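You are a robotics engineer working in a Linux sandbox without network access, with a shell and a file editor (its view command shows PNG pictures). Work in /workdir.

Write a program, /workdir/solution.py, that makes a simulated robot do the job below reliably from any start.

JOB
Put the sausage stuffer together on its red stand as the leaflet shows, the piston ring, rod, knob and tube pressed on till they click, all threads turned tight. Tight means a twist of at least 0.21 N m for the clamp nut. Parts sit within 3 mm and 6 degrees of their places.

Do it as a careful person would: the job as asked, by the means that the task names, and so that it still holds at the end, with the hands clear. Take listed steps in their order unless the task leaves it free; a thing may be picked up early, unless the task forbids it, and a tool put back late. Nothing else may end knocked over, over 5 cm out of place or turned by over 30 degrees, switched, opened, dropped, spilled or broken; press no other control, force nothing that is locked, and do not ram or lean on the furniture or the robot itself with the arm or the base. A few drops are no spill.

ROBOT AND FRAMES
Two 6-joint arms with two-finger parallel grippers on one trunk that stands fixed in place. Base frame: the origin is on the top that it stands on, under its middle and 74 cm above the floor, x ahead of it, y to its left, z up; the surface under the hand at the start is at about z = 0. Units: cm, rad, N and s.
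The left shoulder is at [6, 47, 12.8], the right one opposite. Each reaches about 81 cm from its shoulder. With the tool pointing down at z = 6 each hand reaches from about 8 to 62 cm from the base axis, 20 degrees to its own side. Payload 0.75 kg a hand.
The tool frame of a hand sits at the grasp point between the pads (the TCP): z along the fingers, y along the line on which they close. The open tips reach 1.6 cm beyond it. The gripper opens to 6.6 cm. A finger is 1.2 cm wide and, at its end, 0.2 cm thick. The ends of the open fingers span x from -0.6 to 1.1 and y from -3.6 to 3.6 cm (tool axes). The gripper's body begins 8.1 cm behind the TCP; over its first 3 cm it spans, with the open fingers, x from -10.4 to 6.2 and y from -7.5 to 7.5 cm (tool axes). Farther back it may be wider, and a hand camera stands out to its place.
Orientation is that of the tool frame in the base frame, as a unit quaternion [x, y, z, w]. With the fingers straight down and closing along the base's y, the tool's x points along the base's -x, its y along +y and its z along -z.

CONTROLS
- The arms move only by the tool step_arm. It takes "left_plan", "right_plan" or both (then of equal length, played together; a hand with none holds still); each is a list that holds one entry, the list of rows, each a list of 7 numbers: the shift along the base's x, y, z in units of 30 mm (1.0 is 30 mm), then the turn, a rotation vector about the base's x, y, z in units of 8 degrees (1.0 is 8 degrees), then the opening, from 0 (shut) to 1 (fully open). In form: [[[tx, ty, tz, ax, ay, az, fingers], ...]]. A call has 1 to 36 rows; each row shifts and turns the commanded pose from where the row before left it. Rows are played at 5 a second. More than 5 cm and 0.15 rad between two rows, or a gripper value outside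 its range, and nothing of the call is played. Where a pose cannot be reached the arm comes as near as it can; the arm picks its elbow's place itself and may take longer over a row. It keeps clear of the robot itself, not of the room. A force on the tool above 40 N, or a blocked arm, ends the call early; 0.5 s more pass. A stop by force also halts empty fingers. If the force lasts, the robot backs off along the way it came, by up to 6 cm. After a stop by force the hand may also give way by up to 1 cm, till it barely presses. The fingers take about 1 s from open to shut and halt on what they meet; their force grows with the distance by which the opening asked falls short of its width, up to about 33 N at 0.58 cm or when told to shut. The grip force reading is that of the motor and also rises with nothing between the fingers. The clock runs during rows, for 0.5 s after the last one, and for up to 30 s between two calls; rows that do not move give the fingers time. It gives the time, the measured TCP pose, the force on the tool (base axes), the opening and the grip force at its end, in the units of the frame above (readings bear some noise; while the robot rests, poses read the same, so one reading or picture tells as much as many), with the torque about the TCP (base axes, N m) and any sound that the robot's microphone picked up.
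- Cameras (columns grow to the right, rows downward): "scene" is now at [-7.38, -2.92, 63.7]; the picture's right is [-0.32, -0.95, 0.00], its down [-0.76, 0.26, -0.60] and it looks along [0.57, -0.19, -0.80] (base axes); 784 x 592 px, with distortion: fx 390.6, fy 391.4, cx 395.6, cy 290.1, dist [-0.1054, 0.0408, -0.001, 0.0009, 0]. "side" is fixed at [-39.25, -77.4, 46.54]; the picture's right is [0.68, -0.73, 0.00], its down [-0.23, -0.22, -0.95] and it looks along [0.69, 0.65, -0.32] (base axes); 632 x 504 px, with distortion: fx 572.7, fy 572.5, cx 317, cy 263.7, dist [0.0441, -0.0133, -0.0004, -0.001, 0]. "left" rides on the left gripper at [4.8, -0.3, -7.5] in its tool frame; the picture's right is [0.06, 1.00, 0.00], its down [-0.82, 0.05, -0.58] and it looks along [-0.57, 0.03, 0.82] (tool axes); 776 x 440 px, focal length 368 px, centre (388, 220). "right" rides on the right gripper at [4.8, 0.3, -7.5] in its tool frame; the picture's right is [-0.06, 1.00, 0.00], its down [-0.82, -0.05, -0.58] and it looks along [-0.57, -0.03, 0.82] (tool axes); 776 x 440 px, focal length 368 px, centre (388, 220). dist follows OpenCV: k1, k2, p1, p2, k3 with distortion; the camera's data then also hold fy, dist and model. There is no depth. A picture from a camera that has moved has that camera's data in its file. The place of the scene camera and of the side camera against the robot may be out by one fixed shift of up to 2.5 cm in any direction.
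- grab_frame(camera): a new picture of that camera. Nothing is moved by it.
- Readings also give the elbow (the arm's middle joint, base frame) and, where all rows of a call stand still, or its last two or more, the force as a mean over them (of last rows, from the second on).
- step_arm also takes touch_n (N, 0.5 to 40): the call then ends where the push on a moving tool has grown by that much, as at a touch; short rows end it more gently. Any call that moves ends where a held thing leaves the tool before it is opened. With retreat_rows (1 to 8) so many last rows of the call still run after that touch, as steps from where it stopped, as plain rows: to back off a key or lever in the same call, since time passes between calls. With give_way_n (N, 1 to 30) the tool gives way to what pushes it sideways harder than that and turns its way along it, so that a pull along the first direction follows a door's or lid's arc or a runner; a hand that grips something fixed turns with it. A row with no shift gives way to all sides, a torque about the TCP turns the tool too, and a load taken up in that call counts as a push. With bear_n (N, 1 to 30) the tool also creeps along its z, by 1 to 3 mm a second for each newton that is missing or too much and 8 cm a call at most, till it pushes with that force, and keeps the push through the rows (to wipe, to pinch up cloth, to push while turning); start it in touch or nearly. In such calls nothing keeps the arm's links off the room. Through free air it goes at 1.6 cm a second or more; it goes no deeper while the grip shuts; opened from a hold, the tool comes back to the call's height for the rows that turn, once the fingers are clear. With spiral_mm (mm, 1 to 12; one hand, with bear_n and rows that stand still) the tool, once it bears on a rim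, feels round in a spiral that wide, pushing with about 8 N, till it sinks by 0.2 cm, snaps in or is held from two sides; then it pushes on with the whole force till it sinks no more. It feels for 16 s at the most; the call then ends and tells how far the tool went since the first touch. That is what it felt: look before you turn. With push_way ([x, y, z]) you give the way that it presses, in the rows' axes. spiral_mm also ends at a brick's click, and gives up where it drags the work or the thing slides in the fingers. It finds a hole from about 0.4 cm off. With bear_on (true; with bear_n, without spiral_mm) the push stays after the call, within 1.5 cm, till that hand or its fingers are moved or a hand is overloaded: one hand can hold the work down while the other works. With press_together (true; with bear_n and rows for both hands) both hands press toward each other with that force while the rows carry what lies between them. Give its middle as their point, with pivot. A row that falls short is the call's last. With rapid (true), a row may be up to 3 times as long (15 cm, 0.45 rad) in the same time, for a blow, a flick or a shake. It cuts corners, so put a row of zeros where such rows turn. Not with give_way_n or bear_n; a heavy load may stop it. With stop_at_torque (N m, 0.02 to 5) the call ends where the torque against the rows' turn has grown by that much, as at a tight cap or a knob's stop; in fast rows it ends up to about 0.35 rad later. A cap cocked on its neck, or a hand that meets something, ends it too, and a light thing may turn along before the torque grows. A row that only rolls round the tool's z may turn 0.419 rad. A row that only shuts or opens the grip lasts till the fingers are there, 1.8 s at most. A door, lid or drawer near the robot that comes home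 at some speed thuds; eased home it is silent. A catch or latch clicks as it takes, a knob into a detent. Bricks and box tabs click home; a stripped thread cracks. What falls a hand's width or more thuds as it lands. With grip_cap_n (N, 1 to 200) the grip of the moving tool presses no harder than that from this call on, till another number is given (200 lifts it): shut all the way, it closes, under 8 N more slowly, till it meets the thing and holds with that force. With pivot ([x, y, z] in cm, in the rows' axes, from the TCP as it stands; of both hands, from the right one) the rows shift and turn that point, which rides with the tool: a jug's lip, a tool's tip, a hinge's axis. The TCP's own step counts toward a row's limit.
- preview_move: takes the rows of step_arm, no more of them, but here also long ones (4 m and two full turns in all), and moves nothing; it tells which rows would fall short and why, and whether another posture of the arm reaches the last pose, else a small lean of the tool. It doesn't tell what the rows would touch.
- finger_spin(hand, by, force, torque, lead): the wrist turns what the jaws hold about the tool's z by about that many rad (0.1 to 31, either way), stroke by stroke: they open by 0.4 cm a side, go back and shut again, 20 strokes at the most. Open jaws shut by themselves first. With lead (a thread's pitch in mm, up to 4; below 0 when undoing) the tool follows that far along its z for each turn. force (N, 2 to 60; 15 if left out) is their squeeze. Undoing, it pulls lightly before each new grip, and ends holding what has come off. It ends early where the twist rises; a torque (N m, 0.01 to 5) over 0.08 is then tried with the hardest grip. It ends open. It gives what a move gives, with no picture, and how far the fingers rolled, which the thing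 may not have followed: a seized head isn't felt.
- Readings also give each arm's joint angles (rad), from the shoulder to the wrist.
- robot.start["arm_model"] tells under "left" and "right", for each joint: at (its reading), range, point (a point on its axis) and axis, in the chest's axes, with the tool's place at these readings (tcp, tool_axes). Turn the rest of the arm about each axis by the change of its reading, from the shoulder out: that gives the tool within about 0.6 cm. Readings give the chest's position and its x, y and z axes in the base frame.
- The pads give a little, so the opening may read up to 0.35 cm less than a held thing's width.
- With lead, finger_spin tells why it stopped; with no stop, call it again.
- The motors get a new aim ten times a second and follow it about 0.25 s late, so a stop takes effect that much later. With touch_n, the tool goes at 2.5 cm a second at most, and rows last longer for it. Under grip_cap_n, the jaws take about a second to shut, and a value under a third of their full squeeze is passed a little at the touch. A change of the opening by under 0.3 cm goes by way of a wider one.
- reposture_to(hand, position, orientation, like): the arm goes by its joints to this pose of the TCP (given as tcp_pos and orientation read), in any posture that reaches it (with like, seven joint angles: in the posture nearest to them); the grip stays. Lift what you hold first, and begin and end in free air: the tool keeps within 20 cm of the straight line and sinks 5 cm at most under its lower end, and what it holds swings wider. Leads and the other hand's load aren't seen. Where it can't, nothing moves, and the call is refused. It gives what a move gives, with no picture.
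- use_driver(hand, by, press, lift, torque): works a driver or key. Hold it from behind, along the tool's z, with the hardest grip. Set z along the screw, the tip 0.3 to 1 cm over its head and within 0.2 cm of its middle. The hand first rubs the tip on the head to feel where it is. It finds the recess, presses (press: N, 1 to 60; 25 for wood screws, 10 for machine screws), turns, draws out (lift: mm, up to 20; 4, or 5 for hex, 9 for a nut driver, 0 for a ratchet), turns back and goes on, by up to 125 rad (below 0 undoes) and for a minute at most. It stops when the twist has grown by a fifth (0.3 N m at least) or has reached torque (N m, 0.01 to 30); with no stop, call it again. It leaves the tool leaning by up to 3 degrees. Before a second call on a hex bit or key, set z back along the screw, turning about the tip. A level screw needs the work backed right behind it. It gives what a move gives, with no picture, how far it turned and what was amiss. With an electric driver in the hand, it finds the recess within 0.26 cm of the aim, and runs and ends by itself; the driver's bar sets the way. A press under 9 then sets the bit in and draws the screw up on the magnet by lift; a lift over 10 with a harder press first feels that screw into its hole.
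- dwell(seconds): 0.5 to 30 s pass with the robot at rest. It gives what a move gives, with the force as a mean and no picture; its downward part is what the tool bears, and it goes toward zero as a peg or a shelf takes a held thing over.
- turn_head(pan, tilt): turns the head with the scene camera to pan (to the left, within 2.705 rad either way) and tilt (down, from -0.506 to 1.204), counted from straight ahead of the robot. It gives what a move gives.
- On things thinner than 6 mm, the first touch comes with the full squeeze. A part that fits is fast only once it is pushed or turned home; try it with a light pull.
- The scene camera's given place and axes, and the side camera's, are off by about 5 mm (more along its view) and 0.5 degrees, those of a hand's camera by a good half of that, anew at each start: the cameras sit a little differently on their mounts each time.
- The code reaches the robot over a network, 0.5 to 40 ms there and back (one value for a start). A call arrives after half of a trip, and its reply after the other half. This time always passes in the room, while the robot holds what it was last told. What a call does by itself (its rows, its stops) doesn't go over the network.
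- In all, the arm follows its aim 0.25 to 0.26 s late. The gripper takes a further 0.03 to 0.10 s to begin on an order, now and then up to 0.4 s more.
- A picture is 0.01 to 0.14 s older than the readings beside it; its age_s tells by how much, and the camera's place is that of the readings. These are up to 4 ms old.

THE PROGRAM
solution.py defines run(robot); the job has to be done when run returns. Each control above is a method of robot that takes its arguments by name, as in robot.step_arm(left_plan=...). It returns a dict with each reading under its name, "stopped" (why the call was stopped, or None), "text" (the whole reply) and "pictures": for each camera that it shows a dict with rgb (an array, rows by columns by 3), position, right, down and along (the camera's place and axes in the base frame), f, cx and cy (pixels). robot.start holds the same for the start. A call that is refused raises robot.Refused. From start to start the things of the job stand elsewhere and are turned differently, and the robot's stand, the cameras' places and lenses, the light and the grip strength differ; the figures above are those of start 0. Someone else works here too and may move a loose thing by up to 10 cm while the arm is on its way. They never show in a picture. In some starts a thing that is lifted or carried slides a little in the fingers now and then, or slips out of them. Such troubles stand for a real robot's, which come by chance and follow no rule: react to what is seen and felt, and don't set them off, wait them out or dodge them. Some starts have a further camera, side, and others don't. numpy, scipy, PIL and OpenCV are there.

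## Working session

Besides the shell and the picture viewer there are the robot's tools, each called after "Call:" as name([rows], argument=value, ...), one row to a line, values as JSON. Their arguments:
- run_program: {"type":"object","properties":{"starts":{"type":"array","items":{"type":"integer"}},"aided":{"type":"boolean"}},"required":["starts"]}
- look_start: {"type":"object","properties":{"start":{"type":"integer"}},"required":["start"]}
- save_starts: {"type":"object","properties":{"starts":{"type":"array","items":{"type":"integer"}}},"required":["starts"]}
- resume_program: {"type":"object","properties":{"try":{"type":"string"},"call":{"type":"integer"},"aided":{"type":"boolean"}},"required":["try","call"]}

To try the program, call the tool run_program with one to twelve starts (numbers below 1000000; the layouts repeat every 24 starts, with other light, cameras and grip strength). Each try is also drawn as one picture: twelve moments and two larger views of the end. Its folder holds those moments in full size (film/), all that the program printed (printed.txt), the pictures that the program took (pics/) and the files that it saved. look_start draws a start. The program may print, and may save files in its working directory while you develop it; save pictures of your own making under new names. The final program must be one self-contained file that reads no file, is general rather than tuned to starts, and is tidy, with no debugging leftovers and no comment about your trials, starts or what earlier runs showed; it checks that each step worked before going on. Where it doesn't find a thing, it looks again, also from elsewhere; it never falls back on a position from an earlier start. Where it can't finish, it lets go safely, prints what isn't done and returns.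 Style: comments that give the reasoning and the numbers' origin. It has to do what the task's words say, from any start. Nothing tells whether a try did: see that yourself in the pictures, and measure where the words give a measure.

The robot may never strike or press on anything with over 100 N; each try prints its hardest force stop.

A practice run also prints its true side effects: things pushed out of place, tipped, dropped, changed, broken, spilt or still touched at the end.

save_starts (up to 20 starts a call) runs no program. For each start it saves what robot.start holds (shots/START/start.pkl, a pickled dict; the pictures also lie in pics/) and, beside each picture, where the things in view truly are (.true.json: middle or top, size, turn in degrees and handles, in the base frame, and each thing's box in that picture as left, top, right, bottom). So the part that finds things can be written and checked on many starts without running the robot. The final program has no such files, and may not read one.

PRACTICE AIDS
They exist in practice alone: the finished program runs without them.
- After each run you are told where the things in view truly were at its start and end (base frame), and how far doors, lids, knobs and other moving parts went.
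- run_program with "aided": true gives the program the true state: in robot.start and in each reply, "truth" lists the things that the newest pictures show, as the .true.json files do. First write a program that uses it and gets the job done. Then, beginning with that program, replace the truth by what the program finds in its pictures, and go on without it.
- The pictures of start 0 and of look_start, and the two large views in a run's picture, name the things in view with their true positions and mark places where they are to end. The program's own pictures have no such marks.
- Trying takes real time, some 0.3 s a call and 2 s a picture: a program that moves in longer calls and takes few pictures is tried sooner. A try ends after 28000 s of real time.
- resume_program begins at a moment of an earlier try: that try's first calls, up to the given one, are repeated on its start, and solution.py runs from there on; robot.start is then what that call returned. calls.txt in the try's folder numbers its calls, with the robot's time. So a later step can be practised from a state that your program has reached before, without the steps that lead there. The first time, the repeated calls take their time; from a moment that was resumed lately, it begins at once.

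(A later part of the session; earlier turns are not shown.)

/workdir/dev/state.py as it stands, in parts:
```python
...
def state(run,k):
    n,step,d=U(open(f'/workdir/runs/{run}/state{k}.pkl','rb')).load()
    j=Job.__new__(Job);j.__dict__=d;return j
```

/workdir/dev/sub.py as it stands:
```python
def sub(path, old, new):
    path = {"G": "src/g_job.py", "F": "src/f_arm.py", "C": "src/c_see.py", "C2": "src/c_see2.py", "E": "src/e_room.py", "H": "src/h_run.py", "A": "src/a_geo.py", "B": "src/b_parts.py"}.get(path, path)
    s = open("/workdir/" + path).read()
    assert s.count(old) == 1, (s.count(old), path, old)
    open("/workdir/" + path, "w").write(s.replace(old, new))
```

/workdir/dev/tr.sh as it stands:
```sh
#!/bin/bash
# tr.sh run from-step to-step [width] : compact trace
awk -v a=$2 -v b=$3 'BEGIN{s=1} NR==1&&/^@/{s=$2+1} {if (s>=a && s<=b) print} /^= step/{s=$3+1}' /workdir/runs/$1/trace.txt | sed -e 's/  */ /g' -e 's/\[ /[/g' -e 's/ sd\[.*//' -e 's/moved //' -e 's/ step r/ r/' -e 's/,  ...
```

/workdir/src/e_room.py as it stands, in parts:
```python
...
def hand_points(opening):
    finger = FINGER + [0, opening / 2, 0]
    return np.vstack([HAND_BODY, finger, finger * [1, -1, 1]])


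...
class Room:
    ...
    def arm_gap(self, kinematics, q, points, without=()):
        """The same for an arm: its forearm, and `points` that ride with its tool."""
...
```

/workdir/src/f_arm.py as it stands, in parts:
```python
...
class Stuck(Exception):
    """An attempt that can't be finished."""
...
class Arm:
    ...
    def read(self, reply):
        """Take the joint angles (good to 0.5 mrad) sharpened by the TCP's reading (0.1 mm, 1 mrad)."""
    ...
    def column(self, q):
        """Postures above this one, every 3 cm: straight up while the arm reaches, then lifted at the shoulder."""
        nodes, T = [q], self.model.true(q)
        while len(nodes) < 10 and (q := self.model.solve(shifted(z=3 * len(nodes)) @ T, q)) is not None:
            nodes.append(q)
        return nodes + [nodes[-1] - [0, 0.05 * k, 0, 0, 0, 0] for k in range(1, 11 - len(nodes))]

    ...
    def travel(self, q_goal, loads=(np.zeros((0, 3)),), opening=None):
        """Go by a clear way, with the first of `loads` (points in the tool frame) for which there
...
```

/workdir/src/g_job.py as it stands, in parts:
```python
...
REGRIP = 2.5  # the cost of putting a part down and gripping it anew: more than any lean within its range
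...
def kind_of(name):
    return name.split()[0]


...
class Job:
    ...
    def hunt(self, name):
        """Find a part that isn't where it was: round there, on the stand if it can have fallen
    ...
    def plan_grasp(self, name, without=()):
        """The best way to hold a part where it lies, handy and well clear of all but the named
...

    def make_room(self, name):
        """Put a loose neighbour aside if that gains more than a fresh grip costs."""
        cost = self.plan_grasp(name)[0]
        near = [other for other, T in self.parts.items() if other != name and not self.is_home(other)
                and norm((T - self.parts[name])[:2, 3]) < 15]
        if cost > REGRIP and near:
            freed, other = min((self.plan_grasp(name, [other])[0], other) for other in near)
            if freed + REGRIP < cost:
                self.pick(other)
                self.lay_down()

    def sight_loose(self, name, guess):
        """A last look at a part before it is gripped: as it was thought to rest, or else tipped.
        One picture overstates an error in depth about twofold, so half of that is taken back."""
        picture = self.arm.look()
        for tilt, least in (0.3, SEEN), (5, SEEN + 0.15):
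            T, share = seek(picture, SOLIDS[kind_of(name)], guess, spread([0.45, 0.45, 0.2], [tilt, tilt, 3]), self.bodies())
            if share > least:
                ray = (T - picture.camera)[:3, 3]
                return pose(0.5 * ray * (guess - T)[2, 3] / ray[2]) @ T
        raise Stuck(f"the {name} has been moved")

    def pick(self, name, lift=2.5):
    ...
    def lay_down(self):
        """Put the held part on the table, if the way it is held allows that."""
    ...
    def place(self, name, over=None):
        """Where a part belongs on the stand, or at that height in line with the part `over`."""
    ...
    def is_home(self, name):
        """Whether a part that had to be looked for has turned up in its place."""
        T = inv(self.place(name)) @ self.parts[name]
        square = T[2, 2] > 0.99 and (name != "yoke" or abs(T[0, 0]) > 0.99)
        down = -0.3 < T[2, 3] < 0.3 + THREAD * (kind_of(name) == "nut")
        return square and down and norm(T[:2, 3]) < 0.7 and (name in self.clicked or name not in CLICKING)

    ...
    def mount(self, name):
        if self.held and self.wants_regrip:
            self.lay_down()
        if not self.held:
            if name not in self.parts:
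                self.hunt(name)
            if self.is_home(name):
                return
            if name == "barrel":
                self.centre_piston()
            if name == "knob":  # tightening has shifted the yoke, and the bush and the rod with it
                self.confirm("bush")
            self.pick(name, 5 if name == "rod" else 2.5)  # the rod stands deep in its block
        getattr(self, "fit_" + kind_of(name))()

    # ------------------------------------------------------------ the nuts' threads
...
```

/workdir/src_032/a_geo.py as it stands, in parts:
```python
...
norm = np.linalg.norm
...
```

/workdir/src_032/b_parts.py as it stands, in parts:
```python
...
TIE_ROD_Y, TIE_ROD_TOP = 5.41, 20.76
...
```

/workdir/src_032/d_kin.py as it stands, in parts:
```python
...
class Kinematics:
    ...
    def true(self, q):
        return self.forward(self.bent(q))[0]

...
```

```bash
cd /workdir; python - <<'EOF'
exec(open('/workdir/dev/sub.py').read())
sub("G",'''        """Put a loose neighbour aside if that gains more than a fresh grip costs."""
        cost = self.plan_grasp(name)[0]
        near = [other for other, T in self.parts.items() if other != name and not self.is_home(other)
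                and norm((T - self.parts[name])[:2, 3]) < 15]
''','''        """Put a neighbour that isn't on the stand aside, if that gains more than a fresh grip costs."""
        cost = self.plan_grasp(name)[0]
        near = [other for other, T in self.parts.items()
                if 0 < norm((T - self.parts[name])[:2, 3]) < 15 and norm((T - self.stand)[:2, 3]) > TIE_ROD_Y + 1]
''')
sub("G",'''        if self.held and self.wants_regrip:
            self.lay_down()
        if not self.held:
            if name not in self.parts:
                self.hunt(name)
            if self.is_home(name):
                return
''','''        if self.held and (self.wants_regrip or self.held[0] != name):
            self.lay_down()
        if not self.held:
            for lost in sorted(self.last_seen.keys() - self.parts.keys()):
                self.hunt(lost)
            if self.is_home(name):
                return
            self.make_room(name)
        if not self.held:
''')
sub("G",'''        getattr(self, "fit_" + kind_of(name))()
''','''        if self.held[0] != name:
            raise Stuck(f"there is no place to put the {self.held[0]} down")
        getattr(self, "fit_" + kind_of(name))()
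''')
EOF
grep -n "def mount" -A22 src/g_job.py; grep -n "self.note(" src/g_job.py
```

```text
649:    def mount(self, name):
650-        if self.held and (self.wants_regrip or self.held[0] != name):
651-            self.lay_down()
652-        if not self.held:
653-            for lost in sorted(self.last_seen.keys() - self.parts.keys()):
654-                self.hunt(lost)
655-            if self.is_home(name):
656-                return
657-            self.make_room(name)
658-        if not self.held:
659-            if name == "barrel":
660-                self.centre_piston()
661-            if name == "knob":  # tightening has shifted the yoke, and the bush and the rod with it
662-                self.confirm("bush")
663-            self.pick(name, 5 if name == "rod" else 2.5)  # the rod stands deep in its block
664-        if self.held[0] != name:
665-            raise Stuck(f"there is no place to put the {self.held[0]} down")
666-        getattr(self, "fit_" + kind_of(name))()
667-
668-    # ------------------------------------------------------------ the nuts' threads
669-
670-    def upright(self, nut, wrist):
671-        """Joints for the upright hand round a nut at this point, with the last joint at `wrist`."""
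183:        self.note(name, max([(merit, None), *found], key=lambda candidate: candidate[0])[1])
294:            self.note(name, None)  # it may have been seen wrongly
301:        self.note(name, None)
351:            self.note(name, T)
354:                self.note(name, None)
515:        self.note(name, T)
520:            self.note(name, None)
537:            self.note(name, inv(fix) @ T)
593:                self.note(name, self.place(name, "piston"))
603:                    self.note("piston", self.place("piston"))
687:        self.note(name, inv(fix) @ T)
```

```bash
cd /workdir; python - <<'EOF'
exec(open('/workdir/dev/sub.py').read())
s=open('src/g_job.py').read()
a=s.index('    def make_room(self, name):');b=s.index('    def sight_loose(')
s=s[:a]+'''    def first_to_move(self, name):
        """The part itself, or a loose neighbour if putting that aside gains more than a fresh grip costs."""
        options = [(self.plan_grasp(name)[0], name)]
        if options[0][0] > REGRIP:
            options += [(self.plan_grasp(name, [other])[0] + REGRIP, other) for other, T in self.parts.items()
                        if norm((T - self.parts[name])[:2, 3]) < 15 and norm((T - self.stand)[:2, 3]) > TIE_ROD_Y + 1]
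        return min(options, key=lambda option: option[0])[1]

'''+s[b:]
open('src/g_job.py','w').write(s)
sub("G",'''            for lost in sorted(self.last_seen.keys() - self.parts.keys()):
                self.hunt(lost)
            if self.is_home(name):
                return
            self.make_room(name)
        if not self.held:
''','''            for lost in sorted(({name} | self.last_seen.keys() - self.clicked) - self.parts.keys()):
                self.hunt(lost)
            if self.is_home(name):
                return
''')
sub("G",'''            self.pick(name, 5 if name == "rod" else 2.5)  # the rod stands deep in its block
        if self.held[0] != name:
            raise Stuck(f"there is no place to put the {self.held[0]} down")
''','''            first = self.first_to_move(name)
            self.pick(first, 5 if first == "rod" else 2.5)  # the rod stands deep in its block
        if self.held[0] != name:
            raise Stuck(f"the {self.held[0]} has to be put aside first")
''')
EOF
cat > dev/t1.py <<'EOF'
exec(open('/workdir/dev/state.py').read())
j=state('032_start179',8);m=j.arm.model;room=j.room;arm=j.arm
arm.q=np.array([0.712,0.902,0.782,0.4,1.278,-1.127]);arm.width=4.54
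seat=j.place('bush')[:3,3]
room.posts['hunted']=[(47.3,-1.5,13,2),(*seat[:2],8,seat[2]+5)]
print([round(room.arm_gap(m,q,hand_points(6.6),['clutter']),1) for q in arm.column(arm.q)])
print(np.array([m.true(q)[:3,3] for q in arm.column(arm.q)]))
arm.follow=lambda path,pace:print('path',len(path),pace)
arm.settle=lambda *a:None
arm.travel(j.home,opening=6.6)
j=state('032_start178',3);print(j.first_to_move('piston'))
EOF
python dev/t1.py; ./build.sh
```

```text
[np.float64(-1.3), np.float64(0.0), np.float64(0.1), np.float64(-0.2), np.float64(-0.0), np.float64(1.0), np.float64(2.1), np.float64(3.2), np.float64(4.6), np.float64(5.0)]
[[47.74 -2.72  5.06]
 [47.74 -2.72  8.06]
 [47.74 -2.72 11.06]
 [47.75 -2.72 14.09]
 [47.64 -2.81 17.11]
 [47.41 -3.   20.12]
 [47.07 -3.28 23.12]
 [46.61 -3.66 26.08]
 [46.03 -4.13 29.02]
 [45.34 -4.7  31.91]]
path 9 3.4499999999999997
barrel
built
```

Call:
run_program(starts=[178,154,130,179,174,172,160,175,164,166,167,161], aided=true)

```text
start 178: the program ran to its end; ended at 728 s after 464 calls; force stops 0; side effects: none; picture: runs/036_start178/film.png
truly, at the start (base frame, cm): base seal middle [30.9, -43.6, 2.0], turned 93.0 degrees; stuffer barrel middle [37.5, 4.6, 6.3], turned 179.0 degrees; piston middle [46.9, 4.6, 1.7], turned 31.0 degrees; yoke bar middle [27.0, -31.5, 0.6], turned -9.0 degrees; guide bush middle [20.3, -20.2, 1.0], turned 171.0 degrees; piston ring middle [40.2, -43.0, 2.1], turned 93.0 degrees; push rod middle [47.7, -42.6, 8.3], turned 93.0 degrees; clamp nut middle [18.6, -12.6, 0.8], turned 112.0 degrees; clamp nut middle [30.4, -6.1, 0.8], turned -166.0 degrees; palm knob middle [12.4, -0.2, 1.7], turned 1.0 degrees; stuffing tube middle [44.0, -23.0, 1.2], turned -58.0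 degrees; walnut base middle [32.4, 46.7, 5.7], turned -90.0 degrees; candle cup middle [45.4, 39.2, 1.6], turned 90.0 degrees; leaflet middle [62.3, 46.7, 13.3], turned -90.0 degrees; parts rest middle [38.7, -43.1, 1.9], turned 3.0 degrees; candle middle [36.9, 72.0, 4.4], turned 90.0 degrees
truly, at the end (base frame, cm): base seal middle [36.0, -15.8, 4.9], turned 133.0 degrees; stuffer barrel middle [36.0, -15.7, 11.4], turned 22.0 degrees; piston middle [35.9, -15.7, 6.8], turned 10.0 degrees; yoke bar middle [35.9, -15.8, 18.2], turned 90.0 degrees; guide bush middle [35.9, -15.7, 18.7], turned 155.0 degrees; piston ring middle [35.9, -15.7, 6.4], turned 103.0 degrees; push rod middle [35.9, -15.7, 14.4], turned 143.0 degrees; clamp nut middle [35.9, -10.4, 19.6], turned -5.0 degrees; clamp nut middle [35.9, -21.2, 19.6], turned -152.0 degrees; palm knob middle [35.9, -15.7, 22.4], turned 3.0 degrees; stuffing tube middle [25.6, -15.8, 3.0], turned -90.0 degrees; walnut base middle [32.4, 46.7, 5.7], turned -90.0 degrees; candle cup middle [45.4, 39.2, 1.6], turned 90.0 degrees; leaflet middle [62.3, 46.7, 13.3], turned -90.0 degrees; parts rest middle [38.7, -43.1, 1.9], turned 3.0 degrees; candle middle [36.9, 72.0, 4.4], turned 90.0 degrees
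mount piston: the barrel has to be put aside first
mount ring: there is nothing between the fingers
The stuffer is together.

start 154: the program ran to its end; ended at 879 s after 579 calls; force stops 0; side effects: none; picture: runs/036_start154/film.png
truly, at the start (base frame, cm): base seal middle [30.9, -43.6, 2.0], turned 93.0 degrees; stuffer barrel middle [37.5, 4.6, 6.3], turned 179.0 degrees; piston middle [46.9, 4.6, 1.7], turned 31.0 degrees; yoke bar middle [27.0, -31.5, 0.6], turned -9.0 degrees; guide bush middle [20.3, -20.2, 1.0], turned 171.0 degrees; piston ring middle [40.2, -43.0, 2.1], turned 93.0 degrees; push rod middle [47.7, -42.6, 8.3], turned 93.0 degrees; clamp nut middle [18.6, -12.6, 0.8], turned 112.0 degrees; clamp nut middle [30.4, -6.1, 0.8], turned -166.0 degrees; palm knob middle [12.4, -0.2, 1.7], turned 1.0 degrees; stuffing tube middle [44.0, -23.0, 1.2], turned -58.0 degrees; walnut base middle [32.4, 46.7, 5.7], turned -90.0 degrees; candle cup middle [45.4, 39.2, 1.6], turned 90.0 degrees; leaflet middle [62.3, 46.7, 13.3], turned -90.0 degrees; parts rest middle [38.7, -43.1, 1.9], turned 3.0 degrees; candle middle [36.9, 72.0, 4.4], turned 90.0 degrees
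truly, at the end (base frame, cm): base seal middle [36.0, -15.8, 4.9], turned 132.0 degrees; stuffer barrel middle [35.9, -15.8, 11.4], turned 24.0 degrees; piston middle [35.9, -15.8, 6.8], turned 12.0 degrees; yoke bar middle [35.9, -15.7, 18.2], turned -90.0 degrees; guide bush middle [35.9, -15.7, 18.7], turned 156.0 degrees; piston ring middle [35.9, -15.8, 6.4], turned 106.0 degrees; push rod middle [35.9, -15.7, 14.4], turned 129.0 degrees; clamp nut middle [35.9, -10.4, 19.6], turned 16.0 degrees; clamp nut middle [35.9, -21.2, 19.6], turned -174.0 degrees; palm knob middle [35.9, -15.7, 22.4], turned 20.0 degrees; stuffing tube middle [25.6, -15.8, 3.0], turned -90.0 degrees; walnut base middle [32.4, 46.7, 5.7], turned -90.0 degrees; candle cup middle [45.4, 39.2, 1.6], turned 90.0 degrees; leaflet middle [62.3, 46.7, 13.3], turned -90.0 degrees; parts rest middle [38.7, -43.1, 1.9], turned 3.0 degrees; candle middle [36.9, 72.0, 4.4], turned 90.0 degrees
mount piston: the barrel has to be put aside first
mount yoke: there is nothing between the fingers
The stuffer is together.

start 130: the program ran to its end; ended at 681 s after 440 calls; force stops 0; side effects: none; picture: runs/036_start130/film.png
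truly, at the start (base frame, cm): base seal middle [30.9, -43.6, 2.0], turned 93.0 degrees; stuffer barrel middle [37.5, 4.6, 6.3], turned 179.0 degrees; piston middle [46.9, 4.6, 1.7], turned 31.0 degrees; yoke bar middle [27.0, -31.5, 0.6], turned -9.0 degrees; guide bush middle [20.3, -20.2, 1.0], turned 171.0 degrees; piston ring middle [40.2, -43.0, 2.1], turned 93.0 degrees; push rod middle [47.7, -42.6, 8.3], turned 93.0 degrees; clamp nut middle [18.6, -12.6, 0.8], turned 112.0 degrees; clamp nut middle [30.4, -6.1, 0.8], turned -166.0 degrees; palm knob middle [12.4, -0.2, 1.7], turned 1.0 degrees; stuffing tube middle [44.0, -23.0, 1.2], turned -58.0 degrees; walnut base middle [32.4, 46.7, 5.7], turned -90.0 degrees; parts rest middle [38.7, -43.1, 1.9], turned 3.0 degrees; candle cup middle [45.4, 39.2, 1.6], turned 90.0 degrees; candle middle [29.9, 72.0, 4.4], turned 90.0 degrees; candle middle [36.9, 72.0, 4.4], turned 90.0 degrees
truly, at the end (base frame, cm): base seal middle [35.9, -15.7, 4.9], turned 130.0 degrees; stuffer barrel middle [35.8, -15.8, 11.4], turned 65.0 degrees; piston middle [35.8, -15.7, 6.8], turned 25.0 degrees; yoke bar middle [35.9, -15.8, 18.2], turned 90.0 degrees; guide bush middle [35.8, -15.8, 18.7], turned 154.0 degrees; piston ring middle [35.8, -15.7, 6.4], turned 3.0 degrees; push rod middle [35.8, -15.7, 14.4], turned 137.0 degrees; clamp nut middle [35.9, -21.2, 19.6], turned 145.0 degrees; clamp nut middle [35.9, -10.4, 19.6], turned 144.0 degrees; palm knob middle [35.8, -15.7, 22.4], turned -41.0 degrees; stuffing tube middle [25.6, -15.8, 3.0], turned -90.0 degrees; walnut base middle [32.4, 46.7, 5.7], turned -90.0 degrees; parts rest middle [38.7, -43.1, 1.9], turned 3.0 degrees; candle cup middle [45.4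, 39.2, 1.6], turned 90.0 degrees; candle middle [29.9, 72.0, 4.4], turned 90.0 degrees; candle middle [36.9, 72.0, 4.4], turned 90.0 degrees
mount piston: the barrel has to be put aside first
mount nut 2: the nut 2 has been moved
The stuffer is together.

start 179: the program ran to its end; ended at 751 s after 513 calls; force stops 0; side effects: none; picture: runs/036_start179/film.png
truly, at the start (base frame, cm): base seal middle [26.1, -42.1, 2.0], turned 99.0 degrees; stuffer barrel middle [24.8, -0.8, 6.3], turned -167.0 degrees; piston middle [35.1, 0.8, 1.7], turned -25.0 degrees; yoke bar middle [18.2, -30.6, 0.6], turned -4.0 degrees; guide bush middle [47.3, -1.5, 1.0], turned 161.0 degrees; piston ring middle [35.3, -40.7, 2.1], turned 99.0 degrees; push rod middle [42.8, -39.6, 8.3], turned 99.0 degrees; clamp nut middle [15.6, 10.0, 0.8], turned 125.0 degrees; clamp nut middle [25.3, -17.5, 0.8], turned 38.0 degrees; palm knob middle [46.3, 8.7, 1.7], turned -58.0 degrees; stuffing tube middle [42.8, -27.4, 1.2], turned -36.0 degrees; walnut base middle [32.4, 46.7, 5.7], turned -90.0 degrees; parts rest middle [33.9, -40.9, 1.9], turned 9.0 degrees; candle cup middle [45.4, 39.2, 1.6], turned 90.0 degrees; candle middle [29.9, 72.0, 4.4], turned 90.0 degrees; candle middle [36.9, 72.0, 4.4], turned 90.0 degrees
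truly, at the end (base frame, cm): base seal middle [35.9, -15.7, 4.9], turned 137.0 degrees; stuffer barrel middle [35.9, -15.7, 11.3], turned -180.0 degrees; piston middle [35.9, -15.7, 6.8], turned -16.0 degrees; yoke bar middle [35.9, -15.8, 18.2], turned 90.0 degrees; guide bush middle [35.9, -15.7, 18.7], turned -24.0 degrees; piston ring middle [35.9, -15.7, 6.4], turned 108.0 degrees; push rod middle [35.9, -15.7, 14.4], turned 139.0 degrees; clamp nut middle [35.9, -21.2, 19.6], turned 135.0 degrees; clamp nut middle [35.9, -10.4, 19.6], turned -155.0 degrees; palm knob middle [35.9, -15.7, 22.4], turned -30.0 degrees; stuffing tube middle [25.6, -15.8, 3.0], turned -90.0 degrees; walnut base middle [32.4, 46.7, 5.7], turned -90.0 degrees; parts rest middle [33.8, -40.9, 1.9], turned 9.0 degrees; candle cup middle [45.4, 39.2, 1.6], turned 90.0 degrees; candle middle [29.9, 72.0, 4.4], turned 90.0 degrees; candle middle [36.9, 72.0, 4.4], turned 90.0 degrees
mount knob: the knob doesn't click
The stuffer is together.

start 174: the program ran to its end; ended at 768 s after 503 calls; force stops 0; side effects: none; picture: runs/036_start174/film.png
truly, at the start (base frame, cm): base seal middle [19.2, -40.0, 2.0], turned 87.0 degrees; stuffer barrel middle [46.5, -17.0, 6.3], turned -166.0 degrees; piston middle [11.2, -14.8, 1.7], turned -149.0 degrees; yoke bar middle [26.3, -9.2, 0.6], turned -115.0 degrees; guide bush middle [46.5, 5.4, 1.0], turned 82.0 degrees; piston ring middle [28.5, -40.5, 2.1], turned 87.0 degrees; push rod middle [36.0, -41.0, 8.3], turned 87.0 degrees; clamp nut middle [30.6, -27.5, 0.8], turned -74.0 degrees; clamp nut middle [28.3, 1.8, 0.8], turned 52.0 degrees; palm knob middle [39.0, -3.0, 1.7], turned 8.0 degrees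; stuffing tube middle [44.0, -25.9, 1.2], turned -74.0 degrees; walnut base middle [32.4, 46.7, 5.7], turned -90.0 degrees; candle cup middle [45.4, 39.2, 1.6], turned 90.0 degrees; parts rest middle [27.0, -40.4, 1.9], turned -3.0 degrees; leaflet middle [62.3, 46.7, 13.3], turned -90.0 degrees; candle middle [36.9, 72.0, 4.4], turned 90.0 degrees
truly, at the end (base frame, cm): base seal middle [35.9, -15.7, 4.9], turned 108.0 degrees; stuffer barrel middle [35.9, -15.8, 11.3], turned -131.0 degrees; piston middle [35.8, -15.8, 6.8], turned -170.0 degrees; yoke bar middle [35.9, -15.8, 18.2], turned -90.0 degrees; guide bush middle [35.8, -15.8, 18.7], turned -4.0 degrees; piston ring middle [35.8, -15.8, 6.4], turned 110.0 degrees; push rod middle [35.8, -15.8, 14.4], turned 127.0 degrees; clamp nut middle [35.9, -21.2, 19.6], turned 17.0 degrees; clamp nut middle [35.9, -10.4, 19.6], turned -26.0 degrees; palm knob middle [35.8, -15.7, 22.4], turned -52.0 degrees; stuffing tube middle [25.6, -15.8, 3.0], turned -90.0 degrees; walnut base middle [32.4, 46.7, 5.7], turned -90.0 degrees; candle cup middle [45.4, 39.2, 1.6], turned 90.0 degrees; parts rest middle [26.9, -40.5, 1.9], turned -3.0 degrees; leaflet middle [62.3, 46.7, 13.3], turned -90.0 degrees; candle middle [36.9, 72.0, 4.4], turned 90.0 degrees
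mount bush: there is nothing between the fingers
mount bush: the bush doesn't go home
mount knob: there is nothing between the fingers
The stuffer is together.

start 172: the program ran to its end; ended at 689 s after 481 calls; force stops 0; side effects: none; picture: runs/036_start172/film.png
truly, at the start (base frame, cm): base seal middle [25.7, -48.0, 2.0], turned 95.0 degrees; stuffer barrel middle [47.1, -3.8, 6.3], turned -58.0 degrees; piston middle [23.5, -15.3, 1.7], turned 135.0 degrees; yoke bar middle [34.2, -3.8, 0.6], turned -179.0 degrees; guide bush middle [31.0, 5.5, 1.0], turned 179.0 degrees; piston ring middle [34.9, -47.2, 2.1], turned 95.0 degrees; push rod middle [42.4, -46.6, 8.3], turned 95.0 degrees; clamp nut middle [22.1, -5.5, 0.8], turned -170.0 degrees; clamp nut middle [45.2, 5.3, 0.8], turned -2.0 degrees; palm knob middle [24.1, -29.2, 1.7], turned -109.0 degrees; stuffing tube middle [36.7, -36.4, 1.2], turned -84.0 degrees; walnut base middle [32.4, 41.7, 5.7], turned -90.0 degrees; parts rest middle [33.4, -47.3, 1.9], turned 5.0 degrees; candle middle [29.9, 67.0, 4.4], turned 90.0 degrees; candle middle [36.9, 67.0, 4.4], turned 90.0 degrees; candle cup middle [45.4, 34.2, 1.6], turned 90.0 degrees
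truly, at the end (base frame, cm): base seal middle [35.9, -20.8, 4.9], turned 150.0 degrees; stuffer barrel middle [35.9, -20.8, 11.3], turned -38.0 degrees; piston middle [36.0, -20.8, 6.8], turned 131.0 degrees; yoke bar middle [35.8, -20.8, 18.2], turned -90.0 degrees; guide bush middle [35.9, -20.7, 18.7], turned 160.0 degrees; piston ring middle [36.0, -20.8, 6.4], turned -178.0 degrees; push rod middle [36.0, -20.8, 14.4], turned 147.0 degrees; clamp nut middle [35.9, -26.2, 19.6], turned -172.0 degrees; clamp nut middle [35.9, -15.4, 19.6], turned -85.0 degrees; palm knob middle [36.0, -20.8, 22.4], turned -127.0 degrees; stuffing tube middle [25.6, -20.8, 3.0], turned -90.0 degrees; walnut base middle [32.4, 41.7, 5.7], turned -90.0 degrees; parts rest middle [33.5, -47.4, 1.9], turned 5.0 degrees; candle middle [29.9, 67.0, 4.4], turned 90.0 degrees; candle middle [36.9, 67.0, 4.4], turned 90.0 degrees; candle cup middle [45.4, 34.2, 1.6], turned 90.0 degrees
The stuffer is together.

start 160: the program ran to its end; ended at 688 s after 475 calls; force stops 0; side effects: none; picture: runs/036_start160/film.png
truly, at the start (base frame, cm): base seal middle [26.4, -43.7, 2.0], turned 84.0 degrees; stuffer barrel middle [46.6, -19.2, 6.3], turned -84.0 degrees; piston middle [16.9, -3.0, 1.7], turned -92.0 degrees; yoke bar middle [21.1, -28.9, 0.6], turned -102.0 degrees; guide bush middle [46.0, 4.7, 1.0], turned 133.0 degrees; piston ring middle [35.7, -44.6, 2.1], turned 84.0 degrees; push rod middle [43.2, -45.3, 8.3], turned 84.0 degrees; clamp nut middle [31.5, -33.4, 0.8], turned 84.0 degrees; clamp nut middle [23.7, -15.5, 0.8], turned -80.0 degrees; palm knob middle [41.4, -2.2, 1.7], turned -27.0 degrees; stuffing tube middle [44.6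, -33.3, 1.2], turned -69.0 degrees; walnut base middle [32.4, 41.7, 5.7], turned -90.0 degrees; parts rest middle [34.2, -44.5, 1.9], turned -6.0 degrees; leaflet middle [62.3, 41.7, 13.3], turned -90.0 degrees; candle cup middle [45.4, 34.2, 1.6], turned 90.0 degrees; candle middle [36.9, 67.0, 4.4], turned 90.0 degrees
truly, at the end (base frame, cm): base seal middle [35.9, -20.7, 4.8], turned 124.0 degrees; stuffer barrel middle [35.8, -20.8, 11.3], turned -63.0 degrees; piston middle [35.8, -20.7, 6.8], turned -99.0 degrees; yoke bar middle [35.9, -20.7, 18.2], turned -90.0 degrees; guide bush middle [35.9, -20.7, 18.7], turned -4.0 degrees; piston ring middle [35.8, -20.7, 6.4], turned 123.0 degrees; push rod middle [35.8, -20.7, 14.4], turned 151.0 degrees; clamp nut middle [35.9, -15.4, 19.6], turned -13.0 degrees; clamp nut middle [35.9, -26.2, 19.6], turned -50.0 degrees; palm knob middle [35.8, -20.7, 22.4], turned -135.0 degrees; stuffing tube middle [25.6, -20.8, 3.0], turned -90.0 degrees; walnut base middle [32.4, 41.7, 5.7], turned -90.0 degrees; parts rest middle [34.3, -44.5, 1.9], turned -6.0 degrees; leaflet middle [62.3, 41.7, 13.3], turned -90.0 degrees; candle cup middle [45.4, 34.2, 1.6], turned 90.0 degrees; candle middle [36.9, 67.0, 4.4], turned 90.0 degrees
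mount bush: the bush doesn't go home
The stuffer is together.

start 175: the program ran to its end; ended at 679 s after 474 calls; force stops 0; side effects: none; picture: runs/036_start175/film.png
truly, at the start (base frame, cm): base seal middle [23.5, -38.9, 2.0], turned 92.0 degrees; stuffer barrel middle [41.4, 6.4, 6.3], turned -36.0 degrees; piston middle [31.2, 4.5, 1.7], turned -89.0 degrees; yoke bar middle [9.7, -21.1, 0.6], turned -31.0 degrees; guide bush middle [39.5, -3.9, 1.0], turned -174.0 degrees; piston ring middle [32.8, -38.6, 2.1], turned 92.0 degrees; push rod middle [40.3, -38.4, 8.3], turned 92.0 degrees; clamp nut middle [26.7, -3.6, 0.8], turned 71.0 degrees; clamp nut middle [21.2, -23.9, 0.8], turned 142.0 degrees; palm knob middle [40.8, -18.5, 1.7], turned -135.0 degrees; stuffing tube middle [37.9, -27.9, 1.2], turned -63.0 degrees; walnut base middle [27.4, 46.7, 5.7], turned -90.0 degrees; candle cup middle [40.4, 39.2, 1.6], turned 90.0 degrees; leaflet middle [57.3, 46.7, 13.3], turned -90.0 degrees; parts rest middle [31.3, -38.7, 1.9], turned 2.0 degrees; candle middle [31.9, 72.0, 4.4], turned 90.0 degrees
truly, at the end (base frame, cm): base seal middle [30.9, -15.8, 4.9], turned 114.0 degrees; stuffer barrel middle [30.9, -15.8, 11.4], turned -31.0 degrees; piston middle [30.9, -15.7, 6.8], turned -76.0 degrees; yoke bar middle [30.9, -15.8, 18.2], turned -90.0 degrees; guide bush middle [30.9, -15.7, 18.7], turned 180.0 degrees; piston ring middle [30.9, -15.7, 6.4], turned 105.0 degrees; push rod middle [30.9, -15.7, 14.4], turned 132.0 degrees; clamp nut middle [30.9, -10.4, 19.6], turned -26.0 degrees; clamp nut middle [30.9, -21.2, 19.6], turned -82.0 degrees; palm knob middle [30.9, -15.7, 22.4], turned -112.0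 degrees; stuffing tube middle [20.6, -15.8, 3.0], turned -90.0 degrees; walnut base middle [27.4, 46.7, 5.7], turned -90.0 degrees; candle cup middle [40.4, 39.2, 1.6], turned 90.0 degrees; leaflet middle [57.3, 46.7, 13.3], turned -90.0 degrees; parts rest middle [31.3, -38.7, 1.9], turned 2.0 degrees; candle middle [31.9, 72.0, 4.4], turned 90.0 degrees
The stuffer is together.

start 164: the program ran to its end; ended at 653 s after 444 calls; force stops 0; side effects: none; picture: runs/036_start164/film.png
truly, at the start (base frame, cm): base seal middle [24.9, -39.1, 2.0], turned 81.0 degrees; stuffer barrel middle [39.9, 6.5, 6.3], turned 97.0 degrees; piston middle [11.6, 8.0, 1.7], turned 76.0 degrees; yoke bar middle [14.9, -10.7, 0.6], turned 93.0 degrees; guide bush middle [27.2, 3.2, 1.0], turned 2.0 degrees; piston ring middle [34.1, -40.5, 2.1], turned 81.0 degrees; push rod middle [41.5, -41.7, 8.3], turned 81.0 degrees; clamp nut middle [34.8, -3.4, 0.8], turned 155.0 degrees; clamp nut middle [37.3, -31.8, 0.8], turned -92.0 degrees; palm knob middle [42.5, -8.5, 1.7], turned -113.0 degrees; stuffing tube middle [27.6, -26.3, 1.2], turned -100.0 degrees; leaflet middle [57.3, 46.7, 13.3], turned -90.0 degrees; candle cup middle [40.4, 39.2, 1.6], turned 90.0 degrees; walnut base middle [27.4, 46.7, 5.7], turned -90.0 degrees; parts rest middle [32.6, -40.3, 1.9], turned -9.0 degrees; candle middle [38.9, 72.0, 4.4], turned 90.0 degrees
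truly, at the end (base frame, cm): base seal middle [30.9, -15.7, 4.9], turned 108.0 degrees; stuffer barrel middle [30.9, -15.8, 11.3], turned 102.0 degrees; piston middle [31.0, -15.7, 6.8], turned 47.0 degrees; yoke bar middle [30.8, -15.8, 18.2], turned 90.0 degrees; guide bush middle [30.9, -15.7, 18.7], turned -20.0 degrees; piston ring middle [31.0, -15.7, 6.4], turned 109.0 degrees; push rod middle [31.0, -15.7, 14.4], turned 120.0 degrees; clamp nut middle [30.9, -10.4, 19.6], turned -151.0 degrees; clamp nut middle [30.9, -21.2, 19.6], turned -9.0 degrees; palm knob middle [31.0, -15.7, 22.4], turned -87.0 degrees; stuffing tube middle [20.6, -15.8, 3.0], turned -90.0 degrees; leaflet middle [57.3, 46.7, 13.3], turned -90.0 degrees; candle cup middle [40.4, 39.2, 1.6], turned 90.0 degrees; walnut base middle [27.4, 46.7, 5.7], turned -90.0 degrees; parts rest middle [32.5, -40.3, 1.9], turned -9.0 degrees; candle middle [38.9, 72.0, 4.4], turned 90.0 degrees
mount knob: the knob has been moved
The stuffer is together.

start 166: the program ran to its end; ended at 716 s after 493 calls; force stops 0; side effects: none; picture: runs/036_start166/film.png
truly, at the start (base frame, cm): base seal middle [23.5, -40.6, 2.0], turned 93.0 degrees; stuffer barrel middle [21.1, -8.2, 6.3], turned -101.0 degrees; piston middle [20.3, -18.8, 1.7], turned -36.0 degrees; yoke bar middle [19.4, -29.5, 0.6], turned 5.0 degrees; guide bush middle [36.6, -3.2, 1.0], turned -156.0 degrees; piston ring middle [32.8, -40.1, 2.1], turned 93.0 degrees; push rod middle [40.2, -39.6, 8.3], turned 93.0 degrees; clamp nut middle [32.9, 10.4, 0.8], turned 32.0 degrees; clamp nut middle [43.5, -4.0, 0.8], turned 125.0 degrees; palm knob middle [22.9, 2.7, 1.7], turned 50.0 degrees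; stuffing tube middle [34.5, -26.0, 1.2], turned -70.0 degrees; walnut base middle [27.4, 46.7, 5.7], turned -90.0 degrees; parts rest middle [31.3, -40.1, 1.9], turned 3.0 degrees; candle cup middle [40.4, 39.2, 1.6], turned 90.0 degrees; leaflet middle [57.3, 46.7, 13.3], turned -90.0 degrees; candle middle [31.9, 72.0, 4.4], turned 90.0 degrees
truly, at the end (base frame, cm): base seal middle [30.9, -15.8, 4.9], turned 131.0 degrees; stuffer barrel middle [30.8, -15.7, 11.3], turned -98.0 degrees; piston middle [30.8, -15.7, 6.8], turned -29.0 degrees; yoke bar middle [30.9, -15.7, 18.2], turned 90.0 degrees; guide bush middle [30.9, -15.7, 18.7], turned -122.0 degrees; piston ring middle [30.8, -15.7, 6.4], turned 100.0 degrees; push rod middle [30.8, -15.7, 14.4], turned 127.0 degrees; clamp nut middle [30.9, -10.4, 19.6], turned -55.0 degrees; clamp nut middle [30.9, -21.2, 19.6], turned 92.0 degrees; palm knob middle [30.8, -15.7, 22.4], turned 25.0 degrees; stuffing tube middle [20.6, -15.8, 3.0], turned -90.0 degrees; walnut base middle [27.4, 46.7, 5.7], turned -90.0 degrees; parts rest middle [31.3, -40.1, 1.9], turned 3.0 degrees; candle cup middle [40.4, 39.2, 1.6], turned 90.0 degrees; leaflet middle [57.3, 46.7, 13.3], turned -90.0 degrees; candle middle [31.9, 72.0, 4.4], turned 90.0 degrees
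The stuffer is together.

start 167: the program ran to its end; ended at 693 s after 478 calls; force stops 0; side effects: none; picture: runs/036_start167/film.png
truly, at the start (base frame, cm): base seal middle [25.7, -39.9, 2.0], turned 85.0 degrees; stuffer barrel middle [17.0, -1.5, 6.3], turned 149.0 degrees; piston middle [27.5, -5.1, 1.7], turned -69.0 degrees; yoke bar middle [19.6, -19.5, 0.6], turned -8.0 degrees; guide bush middle [43.7, -18.5, 1.0], turned -109.0 degrees; piston ring middle [34.9, -40.7, 2.1], turned 85.0 degrees; push rod middle [42.4, -41.4, 8.3], turned 85.0 degrees; clamp nut middle [23.5, -29.1, 0.8], turned 94.0 degrees; clamp nut middle [34.8, 6.2, 0.8], turned 156.0 degrees; palm knob middle [42.1, 1.7, 1.7], turned -170.0 degrees; stuffing tube middle [43.0, -28.1, 1.2], turned -31.0 degrees; walnut base middle [32.4, 46.7, 5.7], turned -90.0 degrees; parts rest middle [33.4, -40.6, 1.9], turned -5.0 degrees; candle cup middle [45.4, 39.2, 1.6], turned 90.0 degrees; leaflet middle [62.3, 46.7, 13.3], turned -90.0 degrees; candle middle [36.9, 72.0, 4.4], turned 90.0 degrees
truly, at the end (base frame, cm): base seal middle [35.9, -15.7, 4.9], turned 126.0 degrees; stuffer barrel middle [36.0, -15.8, 11.3], turned 138.0 degrees; piston middle [36.0, -15.8, 6.8], turned -42.0 degrees; yoke bar middle [35.8, -15.8, 18.2], turned 90.0 degrees; guide bush middle [35.9, -15.8, 18.7], turned -79.0 degrees; piston ring middle [36.0, -15.8, 6.4], turned 110.0 degrees; push rod middle [36.0, -15.8, 14.4], turned 125.0 degrees; clamp nut middle [35.9, -10.4, 19.6], turned 19.0 degrees; clamp nut middle [35.9, -21.2, 19.6], turned -168.0 degrees; palm knob middle [36.0, -15.8, 22.4], turned -140.0 degrees; stuffing tube middle [25.6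, -15.8, 3.0], turned -90.0 degrees; walnut base middle [32.4, 46.7, 5.7], turned -90.0 degrees; parts rest middle [33.3, -40.6, 1.9], turned -5.0 degrees; candle cup middle [45.4, 39.2, 1.6], turned 90.0 degrees; leaflet middle [62.3, 46.7, 13.3], turned -90.0 degrees; candle middle [36.9, 72.0, 4.4], turned 90.0 degrees
The stuffer is together.

start 161: the program ran to its end; ended at 682 s after 466 calls; force stops 0; side effects: none; picture: runs/036_start161/film.png
truly, at the start (base frame, cm): base seal middle [23.4, -40.6, 2.0], turned 73.0 degrees; stuffer barrel middle [20.6, 3.2, 6.3], turned 48.0 degrees; piston middle [9.4, -14.9, 1.7], turned 39.0 degrees; yoke bar middle [10.3, -25.6, 0.6], turned -155.0 degrees; guide bush middle [41.5, 0.5, 1.0], turned 75.0 degrees; piston ring middle [32.3, -43.2, 2.1], turned 73.0 degrees; push rod middle [39.5, -45.4, 8.3], turned 73.0 degrees; clamp nut middle [29.9, -4.5, 0.8], turned 65.0 degrees; clamp nut middle [43.7, -11.9, 0.8], turned 100.0 degrees; palm knob middle [19.9, -14.5, 1.7], turned 64.0 degrees; stuffing tube middle [40.3, -25.6, 1.2], turned -35.0 degrees; leaflet middle [57.3, 46.7, 13.3], turned -90.0 degrees; candle cup middle [40.4, 39.2, 1.6], turned 90.0 degrees; parts rest middle [30.9, -42.8, 1.9], turned -17.0 degrees; walnut base middle [27.4, 46.7, 5.7], turned -90.0 degrees; candle middle [38.9, 72.0, 4.4], turned 90.0 degrees
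truly, at the end (base frame, cm): base seal middle [31.0, -15.7, 4.9], turned 111.0 degrees; stuffer barrel middle [30.9, -15.8, 11.3], turned 40.0 degrees; piston middle [30.9, -15.8, 6.8], turned 4.0 degrees; yoke bar middle [30.8, -15.7, 18.2], turned -90.0 degrees; guide bush middle [30.9, -15.8, 18.7], turned -55.0 degrees; piston ring middle [30.9, -15.8, 6.4], turned 98.0 degrees; push rod middle [30.9, -15.8, 14.4], turned 125.0 degrees; clamp nut middle [30.9, -10.4, 19.6], turned -130.0 degrees; clamp nut middle [30.9, -21.2, 19.6], turned 127.0 degrees; palm knob middle [30.9, -15.8, 22.4], turned -20.0 degrees; stuffing tube middle [20.6, -15.8, 3.0], turned -90.0 degrees; leaflet middle [57.3, 46.7, 13.3], turned -90.0 degrees; candle cup middle [40.4, 39.2, 1.6], turned 90.0 degrees; parts rest middle [30.9, -42.8, 1.9], turned -17.0 degrees; walnut base middle [27.4, 46.7, 5.7], turned -90.0 degrees; candle middle [38.9, 72.0, 4.4], turned 90.0 degrees
mount bush: the bush doesn't go home
The stuffer is together.
```

```bash
cd /workdir; grep -l "leant\|hardest press" runs/0[23]*/trace.txt; grep -h "leant\|hardest press" runs/03*/trace.txt | cut -c1-260 | head -5; for s in 160 161; do echo == $s; dev/tr.sh 036_start$s 9 9 170 | grep -v "fit loose\|sight_stand" | grep -B14 -A3 "doesn't go home"; done
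```

```text
== 160
== 161
```

```bash
cd /workdir; for r in 036_start178 036_start154 036_start174 032_start178; do echo == $r; grep -v "fit loose\|sight_stand" runs/$r/trace.txt | grep -B5 "nothing between" | sed 's/  */ /g' | cut -c1-210; done
```

```text
== 036_start178
 #86 t172.4 step r3 p[40.52, -42.89, 6.34] F[-1.3, 0.6, -7.5] Mz0.02 q6 -0.637 w5.0 g32.6 
> bring [4, 5.6] cpu43
 #87 pic truth [('ring', [4.5, -27.22, 4.7], 1, 94.0), ('believed', [4.29, -27.36, 4.66])]
 fit firm ring share 0.82 moved mm[ 0.36 0.15 -0.23] deg[-0.05 -0.03 0.03] at[ 4.33 -27.34 4.29] axis[-0.59 0.24]
 #88 t176.8 step r28 p[40.59, -42.92, 17.18] F[2.3, 0.2, 4.0] Mz0.01 q6 -0.639 w0.0 g22.4 heard: thud | stopped in row 9 (right hand): the held thing left the tool; the commanded pose is now the measured one
mount ring: there is nothing between the fingers
== 036_start154
 #201 t334.9 step r3 p[27.26, -31.36, 4.48] F[-0.3, -1.0, -10.6] Mz-0.05 q6 0.813 w3.93 g32.8 
> bring [6.2, 5] cpu53
 #202 pic truth [('yoke', [-8.8, -15.52, 3.1], 0, -9.0), ('believed', [-8.99, -15.48, 3.08])]
 fit firm yoke share 0.99 moved mm[-0.17 0.02 -0.24] deg[ 0.15 -0.15 -0.33] at[ -9.01 -15.48 2.48] axis[-0.01 -0.06]
 #203 t338.3 step r28 p[27.35, -31.23, 17.34] F[0.4, 0.4, 6.2] Mz-0.01 q6 0.826 w0.0 g25.5 stopped in row 11 (right hand): the held thing left the tool; the commanded pose is now the measured one
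mount yoke: there is nothing between the fingers
== 036_start174
> bring [6.2, 4] cpu38
 #172 pic truth [('bush', [10.0, 20.98, 1.0], 0, 85.0), ('believed', [10.58, 21.14, 3.69])]
 fit firm bush share 0.07 moved mm[-0.1 -0.05 -1.33] deg[-0.04 -0.03 0.06] at[10.58 21.13 2.56] axis[-0.3 0.01]
 SLID bush mm[ 6.84 -0.84 5.15] deg[ 0.01 -10.42 -0.74]
 #173 t263.0 step r32 p[45.74, 5.59, 5.89] F[-7.6, -14.4, -3.2] Mz0.15 q6 0.934 w0.0 g24.1 stopped in row 1 (right hand): the held thing left the tool; the commanded pose is now the measured one
mount bush: there is nothing between the fingers
--
 #446 t663.4 step r2 p[38.86, -2.45, 4.91] F[14.9, 21.8, -0.2] Mz-0.01 q6 -0.887 w5.98 g0.1 
 settled [-0.63 0.11 1.38]
 #447 t664.5 step r3 p[38.88, -2.44, 3.04] F[1.8, 4.0, 5.1] Mz0.01 q6 -0.878 w5.98 g0.0 
 #448 t666.0 step r2 p[38.87, -2.46, 2.98] F[10.4, 16.6, 3.6] Mz-0.06 q6 -0.878 w4.19 g31.0 
 #449 t668.0 step r3 p[39.01, -2.36, 5.89] F[-2.1, -3.9, -1.2] Mz0.01 q6 -0.887 w0.0 g23.9 stopped in row 3 (right hand): the held thing left the tool; the commanded pose is now the measured one
mount knob: there is nothing between the fingers
== 032_start178
 #35 t66.2 step r3 p[31.31, -43.55, 6.07] F[0.0, 0.7, -8.4] Mz-0.05 q6 -0.098 w5.7 g33.1 
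> bring [4.5] cpu18
 #36 pic truth [('seal', [-4.8, -27.82, 4.6], 1, 93.0), ('believed', [-4.99, -27.88, 4.61])]
 fit firm seal share 0.71 moved mm[ 0.13 -0.02 -0.23] deg[-0.03 -0.21 0.06] at[ -4.97 -27.88 4.33] axis[-1.28 -0.09]
 #37 t73.9 step r24 p[41.36, -18.19, 18.43] F[11.3, 8.0, 3.1] Mz0.06 q6 -0.105 w0.15 g0.1 heard: thud | stopped in row 23 (right hand): the held thing left the tool; the commanded pose is now the measured one
mount seal: there is nothing between the fingers
--
 #108 t205.1 step r4 p[36.11, -15.5, 10.15] F[-0.4, -0.2, -7.0] Mz0.0 q6 -0.103 w5.0 g32.9 
 lower to 1.76: 1.98 aside(base) [0.76 1.53 0. ]
mount ring: the ring doesn't go in
> lay_down [] cpu49
 #109 t209.4 step r21 p[20.03, -10.91, 13.03] F[-3.9, -10.5, -3.6] Mz-0.01 q6 1.012 w0.0 g10.9 heard: thud | stopped in row 16 (right hand): the held thing left the tool; the commanded pose is now the measured 
mount ring: there is nothing between the fingers
```

```bash
cd /workdir; for s in 160 161; do echo == $s; grep -v "fit loose\|sight_stand" runs/036_start$s/trace.txt | grep -B13 -A2 "doesn't go home"| sed 's/  */ /g' | cut -c1-170; done; echo == 174;  grep -v "fit loose\|sight_stand" runs/036_start174/trace.txt | grep -B16 "mount bush: there is nothing"| head -13| sed 's/  */ /g' | cut -c1-170; echo; grep -v "fit loose\|sight_stand" runs/036_start174/trace.txt | grep -B14 "mount knob: there is nothing"| head -10| sed 's/  */ /g' | cut -c1-170
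```

```text
== 160
> enter [1.14] cpu39
 #175 pic truth [('bush', [-0.1, -0.02, 20.4], 1, 146.0), ('believed', [-0.07, -0.09, 20.43])]
 fit firm bush share 0.84 moved mm[ 0.35 0.36 -0.82] deg[-0.13 0.02 0.15] at[-0.09 -0.1 19.44] axis[0.04 0.23]
 #176 t260.2 step r1 p[35.66, -21.32, 21.63] F[-1.0, 1.0, 4.7] Mz0.01 q6 -0.017 w2.81 g32.9 
 #177 t261.5 step r4 p[35.73, -21.33, 21.61] F[-0.3, -0.1, 4.2] Mz-0.01 q6 -0.021 w2.81 g32.8 
 #178 t262.9 step r4 p[35.68, -21.19, 21.56] F[-0.8, 0.9, 5.5] Mz0.03 q6 -0.019 w2.81 g33.4 
 settled [-0.17 0.34 -1. ]
 #179 t264.0 step r3 p[35.74, -21.21, 20.6] F[-0.3, 0.0, 12.9] Mz0.02 q6 -0.023 w2.81 g32.6 
 lower to 0.29: 0.48 aside(base) [ 0.32 0.39 -0. ]
 #180 t265.0 step r2 p[35.73, -21.22, 20.59] F[-4.6, -3.7, 17.6] Mz0.1 q6 -0.023 w2.81 g33.3 
 lower to -0.30: 0.48 aside(base) [ 0.56 0.54 -0. ]
 #181 t266.1 step r3 p[35.72, -21.21, 20.58] F[-4.8, -1.6, 21.6] Mz0.08 q6 -0.023 w2.81 g33.2 
 lower to -0.70: 0.48 aside(base) [ 0.55 0.65 -0. ]
mount bush: the bush doesn't go home
> lay_down [] cpu39
 #182 t273.0 step r30 p[19.74, -7.86, 6.84] F[0.9, 2.0, 4.2] Mz0.02 q6 2.744 w2.81 g33.1 
== 161
 SLID bush mm[-0.62 0.01 -0.51] deg[0.01 0.01 0.31]
 #166 t250.2 step r1 p[32.03, -16.27, 21.43] F[13.0, 11.3, 4.2] Mz0.01 q6 0.867 w2.78 g33.3 
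 #167 t251.5 step r4 p[32.05, -16.35, 21.36] F[13.3, 11.6, 5.3] Mz0.06 q6 0.869 w2.78 g33.3 
 settled [ 0.11 -0.32 0.31]
 #168 t252.8 step r4 p[32.0, -16.33, 20.47] F[11.7, 10.1, 3.9] Mz0.08 q6 0.853 w2.78 g32.9 
 lower to 0.29: 0.69 aside(base) [-0.25 -0.04 0. ]
> rub [0.2899999999999999] cpu39
 #169 t256.8 step r17 p[31.96, -16.27, 20.27] F[-10.2, -9.9, -1.6] Mz-0.12 q6 0.852 w2.78 g33.7 
< rub 0.4837242501701762
 #170 t257.7 step r2 p[31.94, -16.31, 20.24] F[9.3, 7.2, 23.8] Mz0.1 q6 0.852 w2.78 g33.3 
 lower to -0.30: 0.46 aside(base) [-0.86 0.55 0. ]
 #171 t258.9 step r3 p[31.94, -16.31, 20.24] F[7.4, 5.3, 28.8] Mz0.09 q6 0.85 w2.78 g32.3 
 lower to -0.70: 0.48 aside(base) [-0.75 0.71 0. ]
mount bush: the bush doesn't go home
> lay_down [] cpu39
 #172 t264.4 step r23 p[16.91, -5.89, 6.54] F[0.5, 3.4, 3.3] Mz-0.08 q6 -0.017 w2.78 g33.4 
== 174
 fit check rod share 0.89 moved mm[-0.01 0.2 0.06] deg[ 0.05 -0.01 -0. ] at[ 0.03 -0.08 6.88] axis[ 0.07 -0.02]
= step 8 ('mount', 'yoke') done at call 165 cpu34
> pick ['bush', 2.5] cpu36
 #166 t257.1 step r18 p[46.01, 5.68, 6.27] F[2.1, 3.7, 4.5] Mz-0.09 q6 0.927 w4.64 g0.0 
 #167 pic truth [('bush', [10.6, 21.18, 1.0], 0, 82.0)]
 fit confirm bush share 0.79 moved mm[-0.66 -0.92 -0.62] deg[-0.01 -0.06 -0. ] at[10.53 21.14 -0.06] axis[-0.05 0.02]
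 #168 t258.2 step r2 p[45.88, 5.55, 4.0] F[2.1, 3.1, 3.6] Mz-0.14 q6 0.962 w4.64 g0.2 
 settled [-0.82 0.06 -0.18]
 #169 t259.1 step r2 p[45.86, 5.56, 3.02] F[2.9, 3.6, 4.0] Mz-0.19 q6 0.976 w4.64 g0.1 
 #170 t260.1 step r2 p[45.83, 5.53, 2.8] F[2.6, 4.1, 0.2] Mz0.15 q6 0.979 w2.77 g31.0 
 #171 t261.2 step r3 p[45.92, 5.51, 5.52] F[1.7, 2.0, -5.9] Mz0.15 q6 0.946 w1.12 g0.0 
> bring [6.2, 4] cpu38
 #172 pic truth [('bush', [10.0, 20.98, 1.0], 0, 85.0), ('believed', [10.58, 21.14, 3.69])]

 #441 pic truth [('nut', [0.0, -5.42, 19.6], 0, 17.0), ('nut', [0.0, 5.38, 19.6], 0, -26.0)]
 fit check bush share 0.00 moved mm[0. 0. 0.] deg[0. 0. 0.] at[ 0. -0.16 17.73] axis[-0.06 -0.17]
 #442 t656.8 step r13 p[34.78, -17.43, 26.05] F[10.7, 12.3, 7.1] Mz0.04 q6 -0.028 w6.57 g0.0 
 #443 pic truth [('nut', [0.0, -5.42, 19.6], 0, 17.0), ('nut', [0.0, 5.38, 19.6], 0, -26.0)]
 fit check bush share 0.92 moved mm[-0.73 1.04 0.38] deg[ 0.12 -0.1 -0. ] at[-0.09 -0. 17.76] axis[-0.21 -0.25]
> pick ['knob', 2.5] cpu63
 #444 t662.3 step r17 p[38.91, -2.23, 7.08] F[14.8, 21.0, 1.0] Mz-0.01 q6 -0.892 w5.98 g0.0 
 #445 pic truth [('knob', [3.1, 12.78, 1.7], 0, 8.0)]
 fit confirm knob share 0.96 moved mm[-0.23 -0.08 -2.27] deg[0.4 0.07 0. ] at[ 3.06 12.84 -0.24] axis[ 0.07 -0.38]
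 #446 t663.4 step r2 p[38.86, -2.45, 4.91] F[14.9, 21.8, -0.2] Mz-0.01 q6 -0.887 w5.98 g0.1 
```

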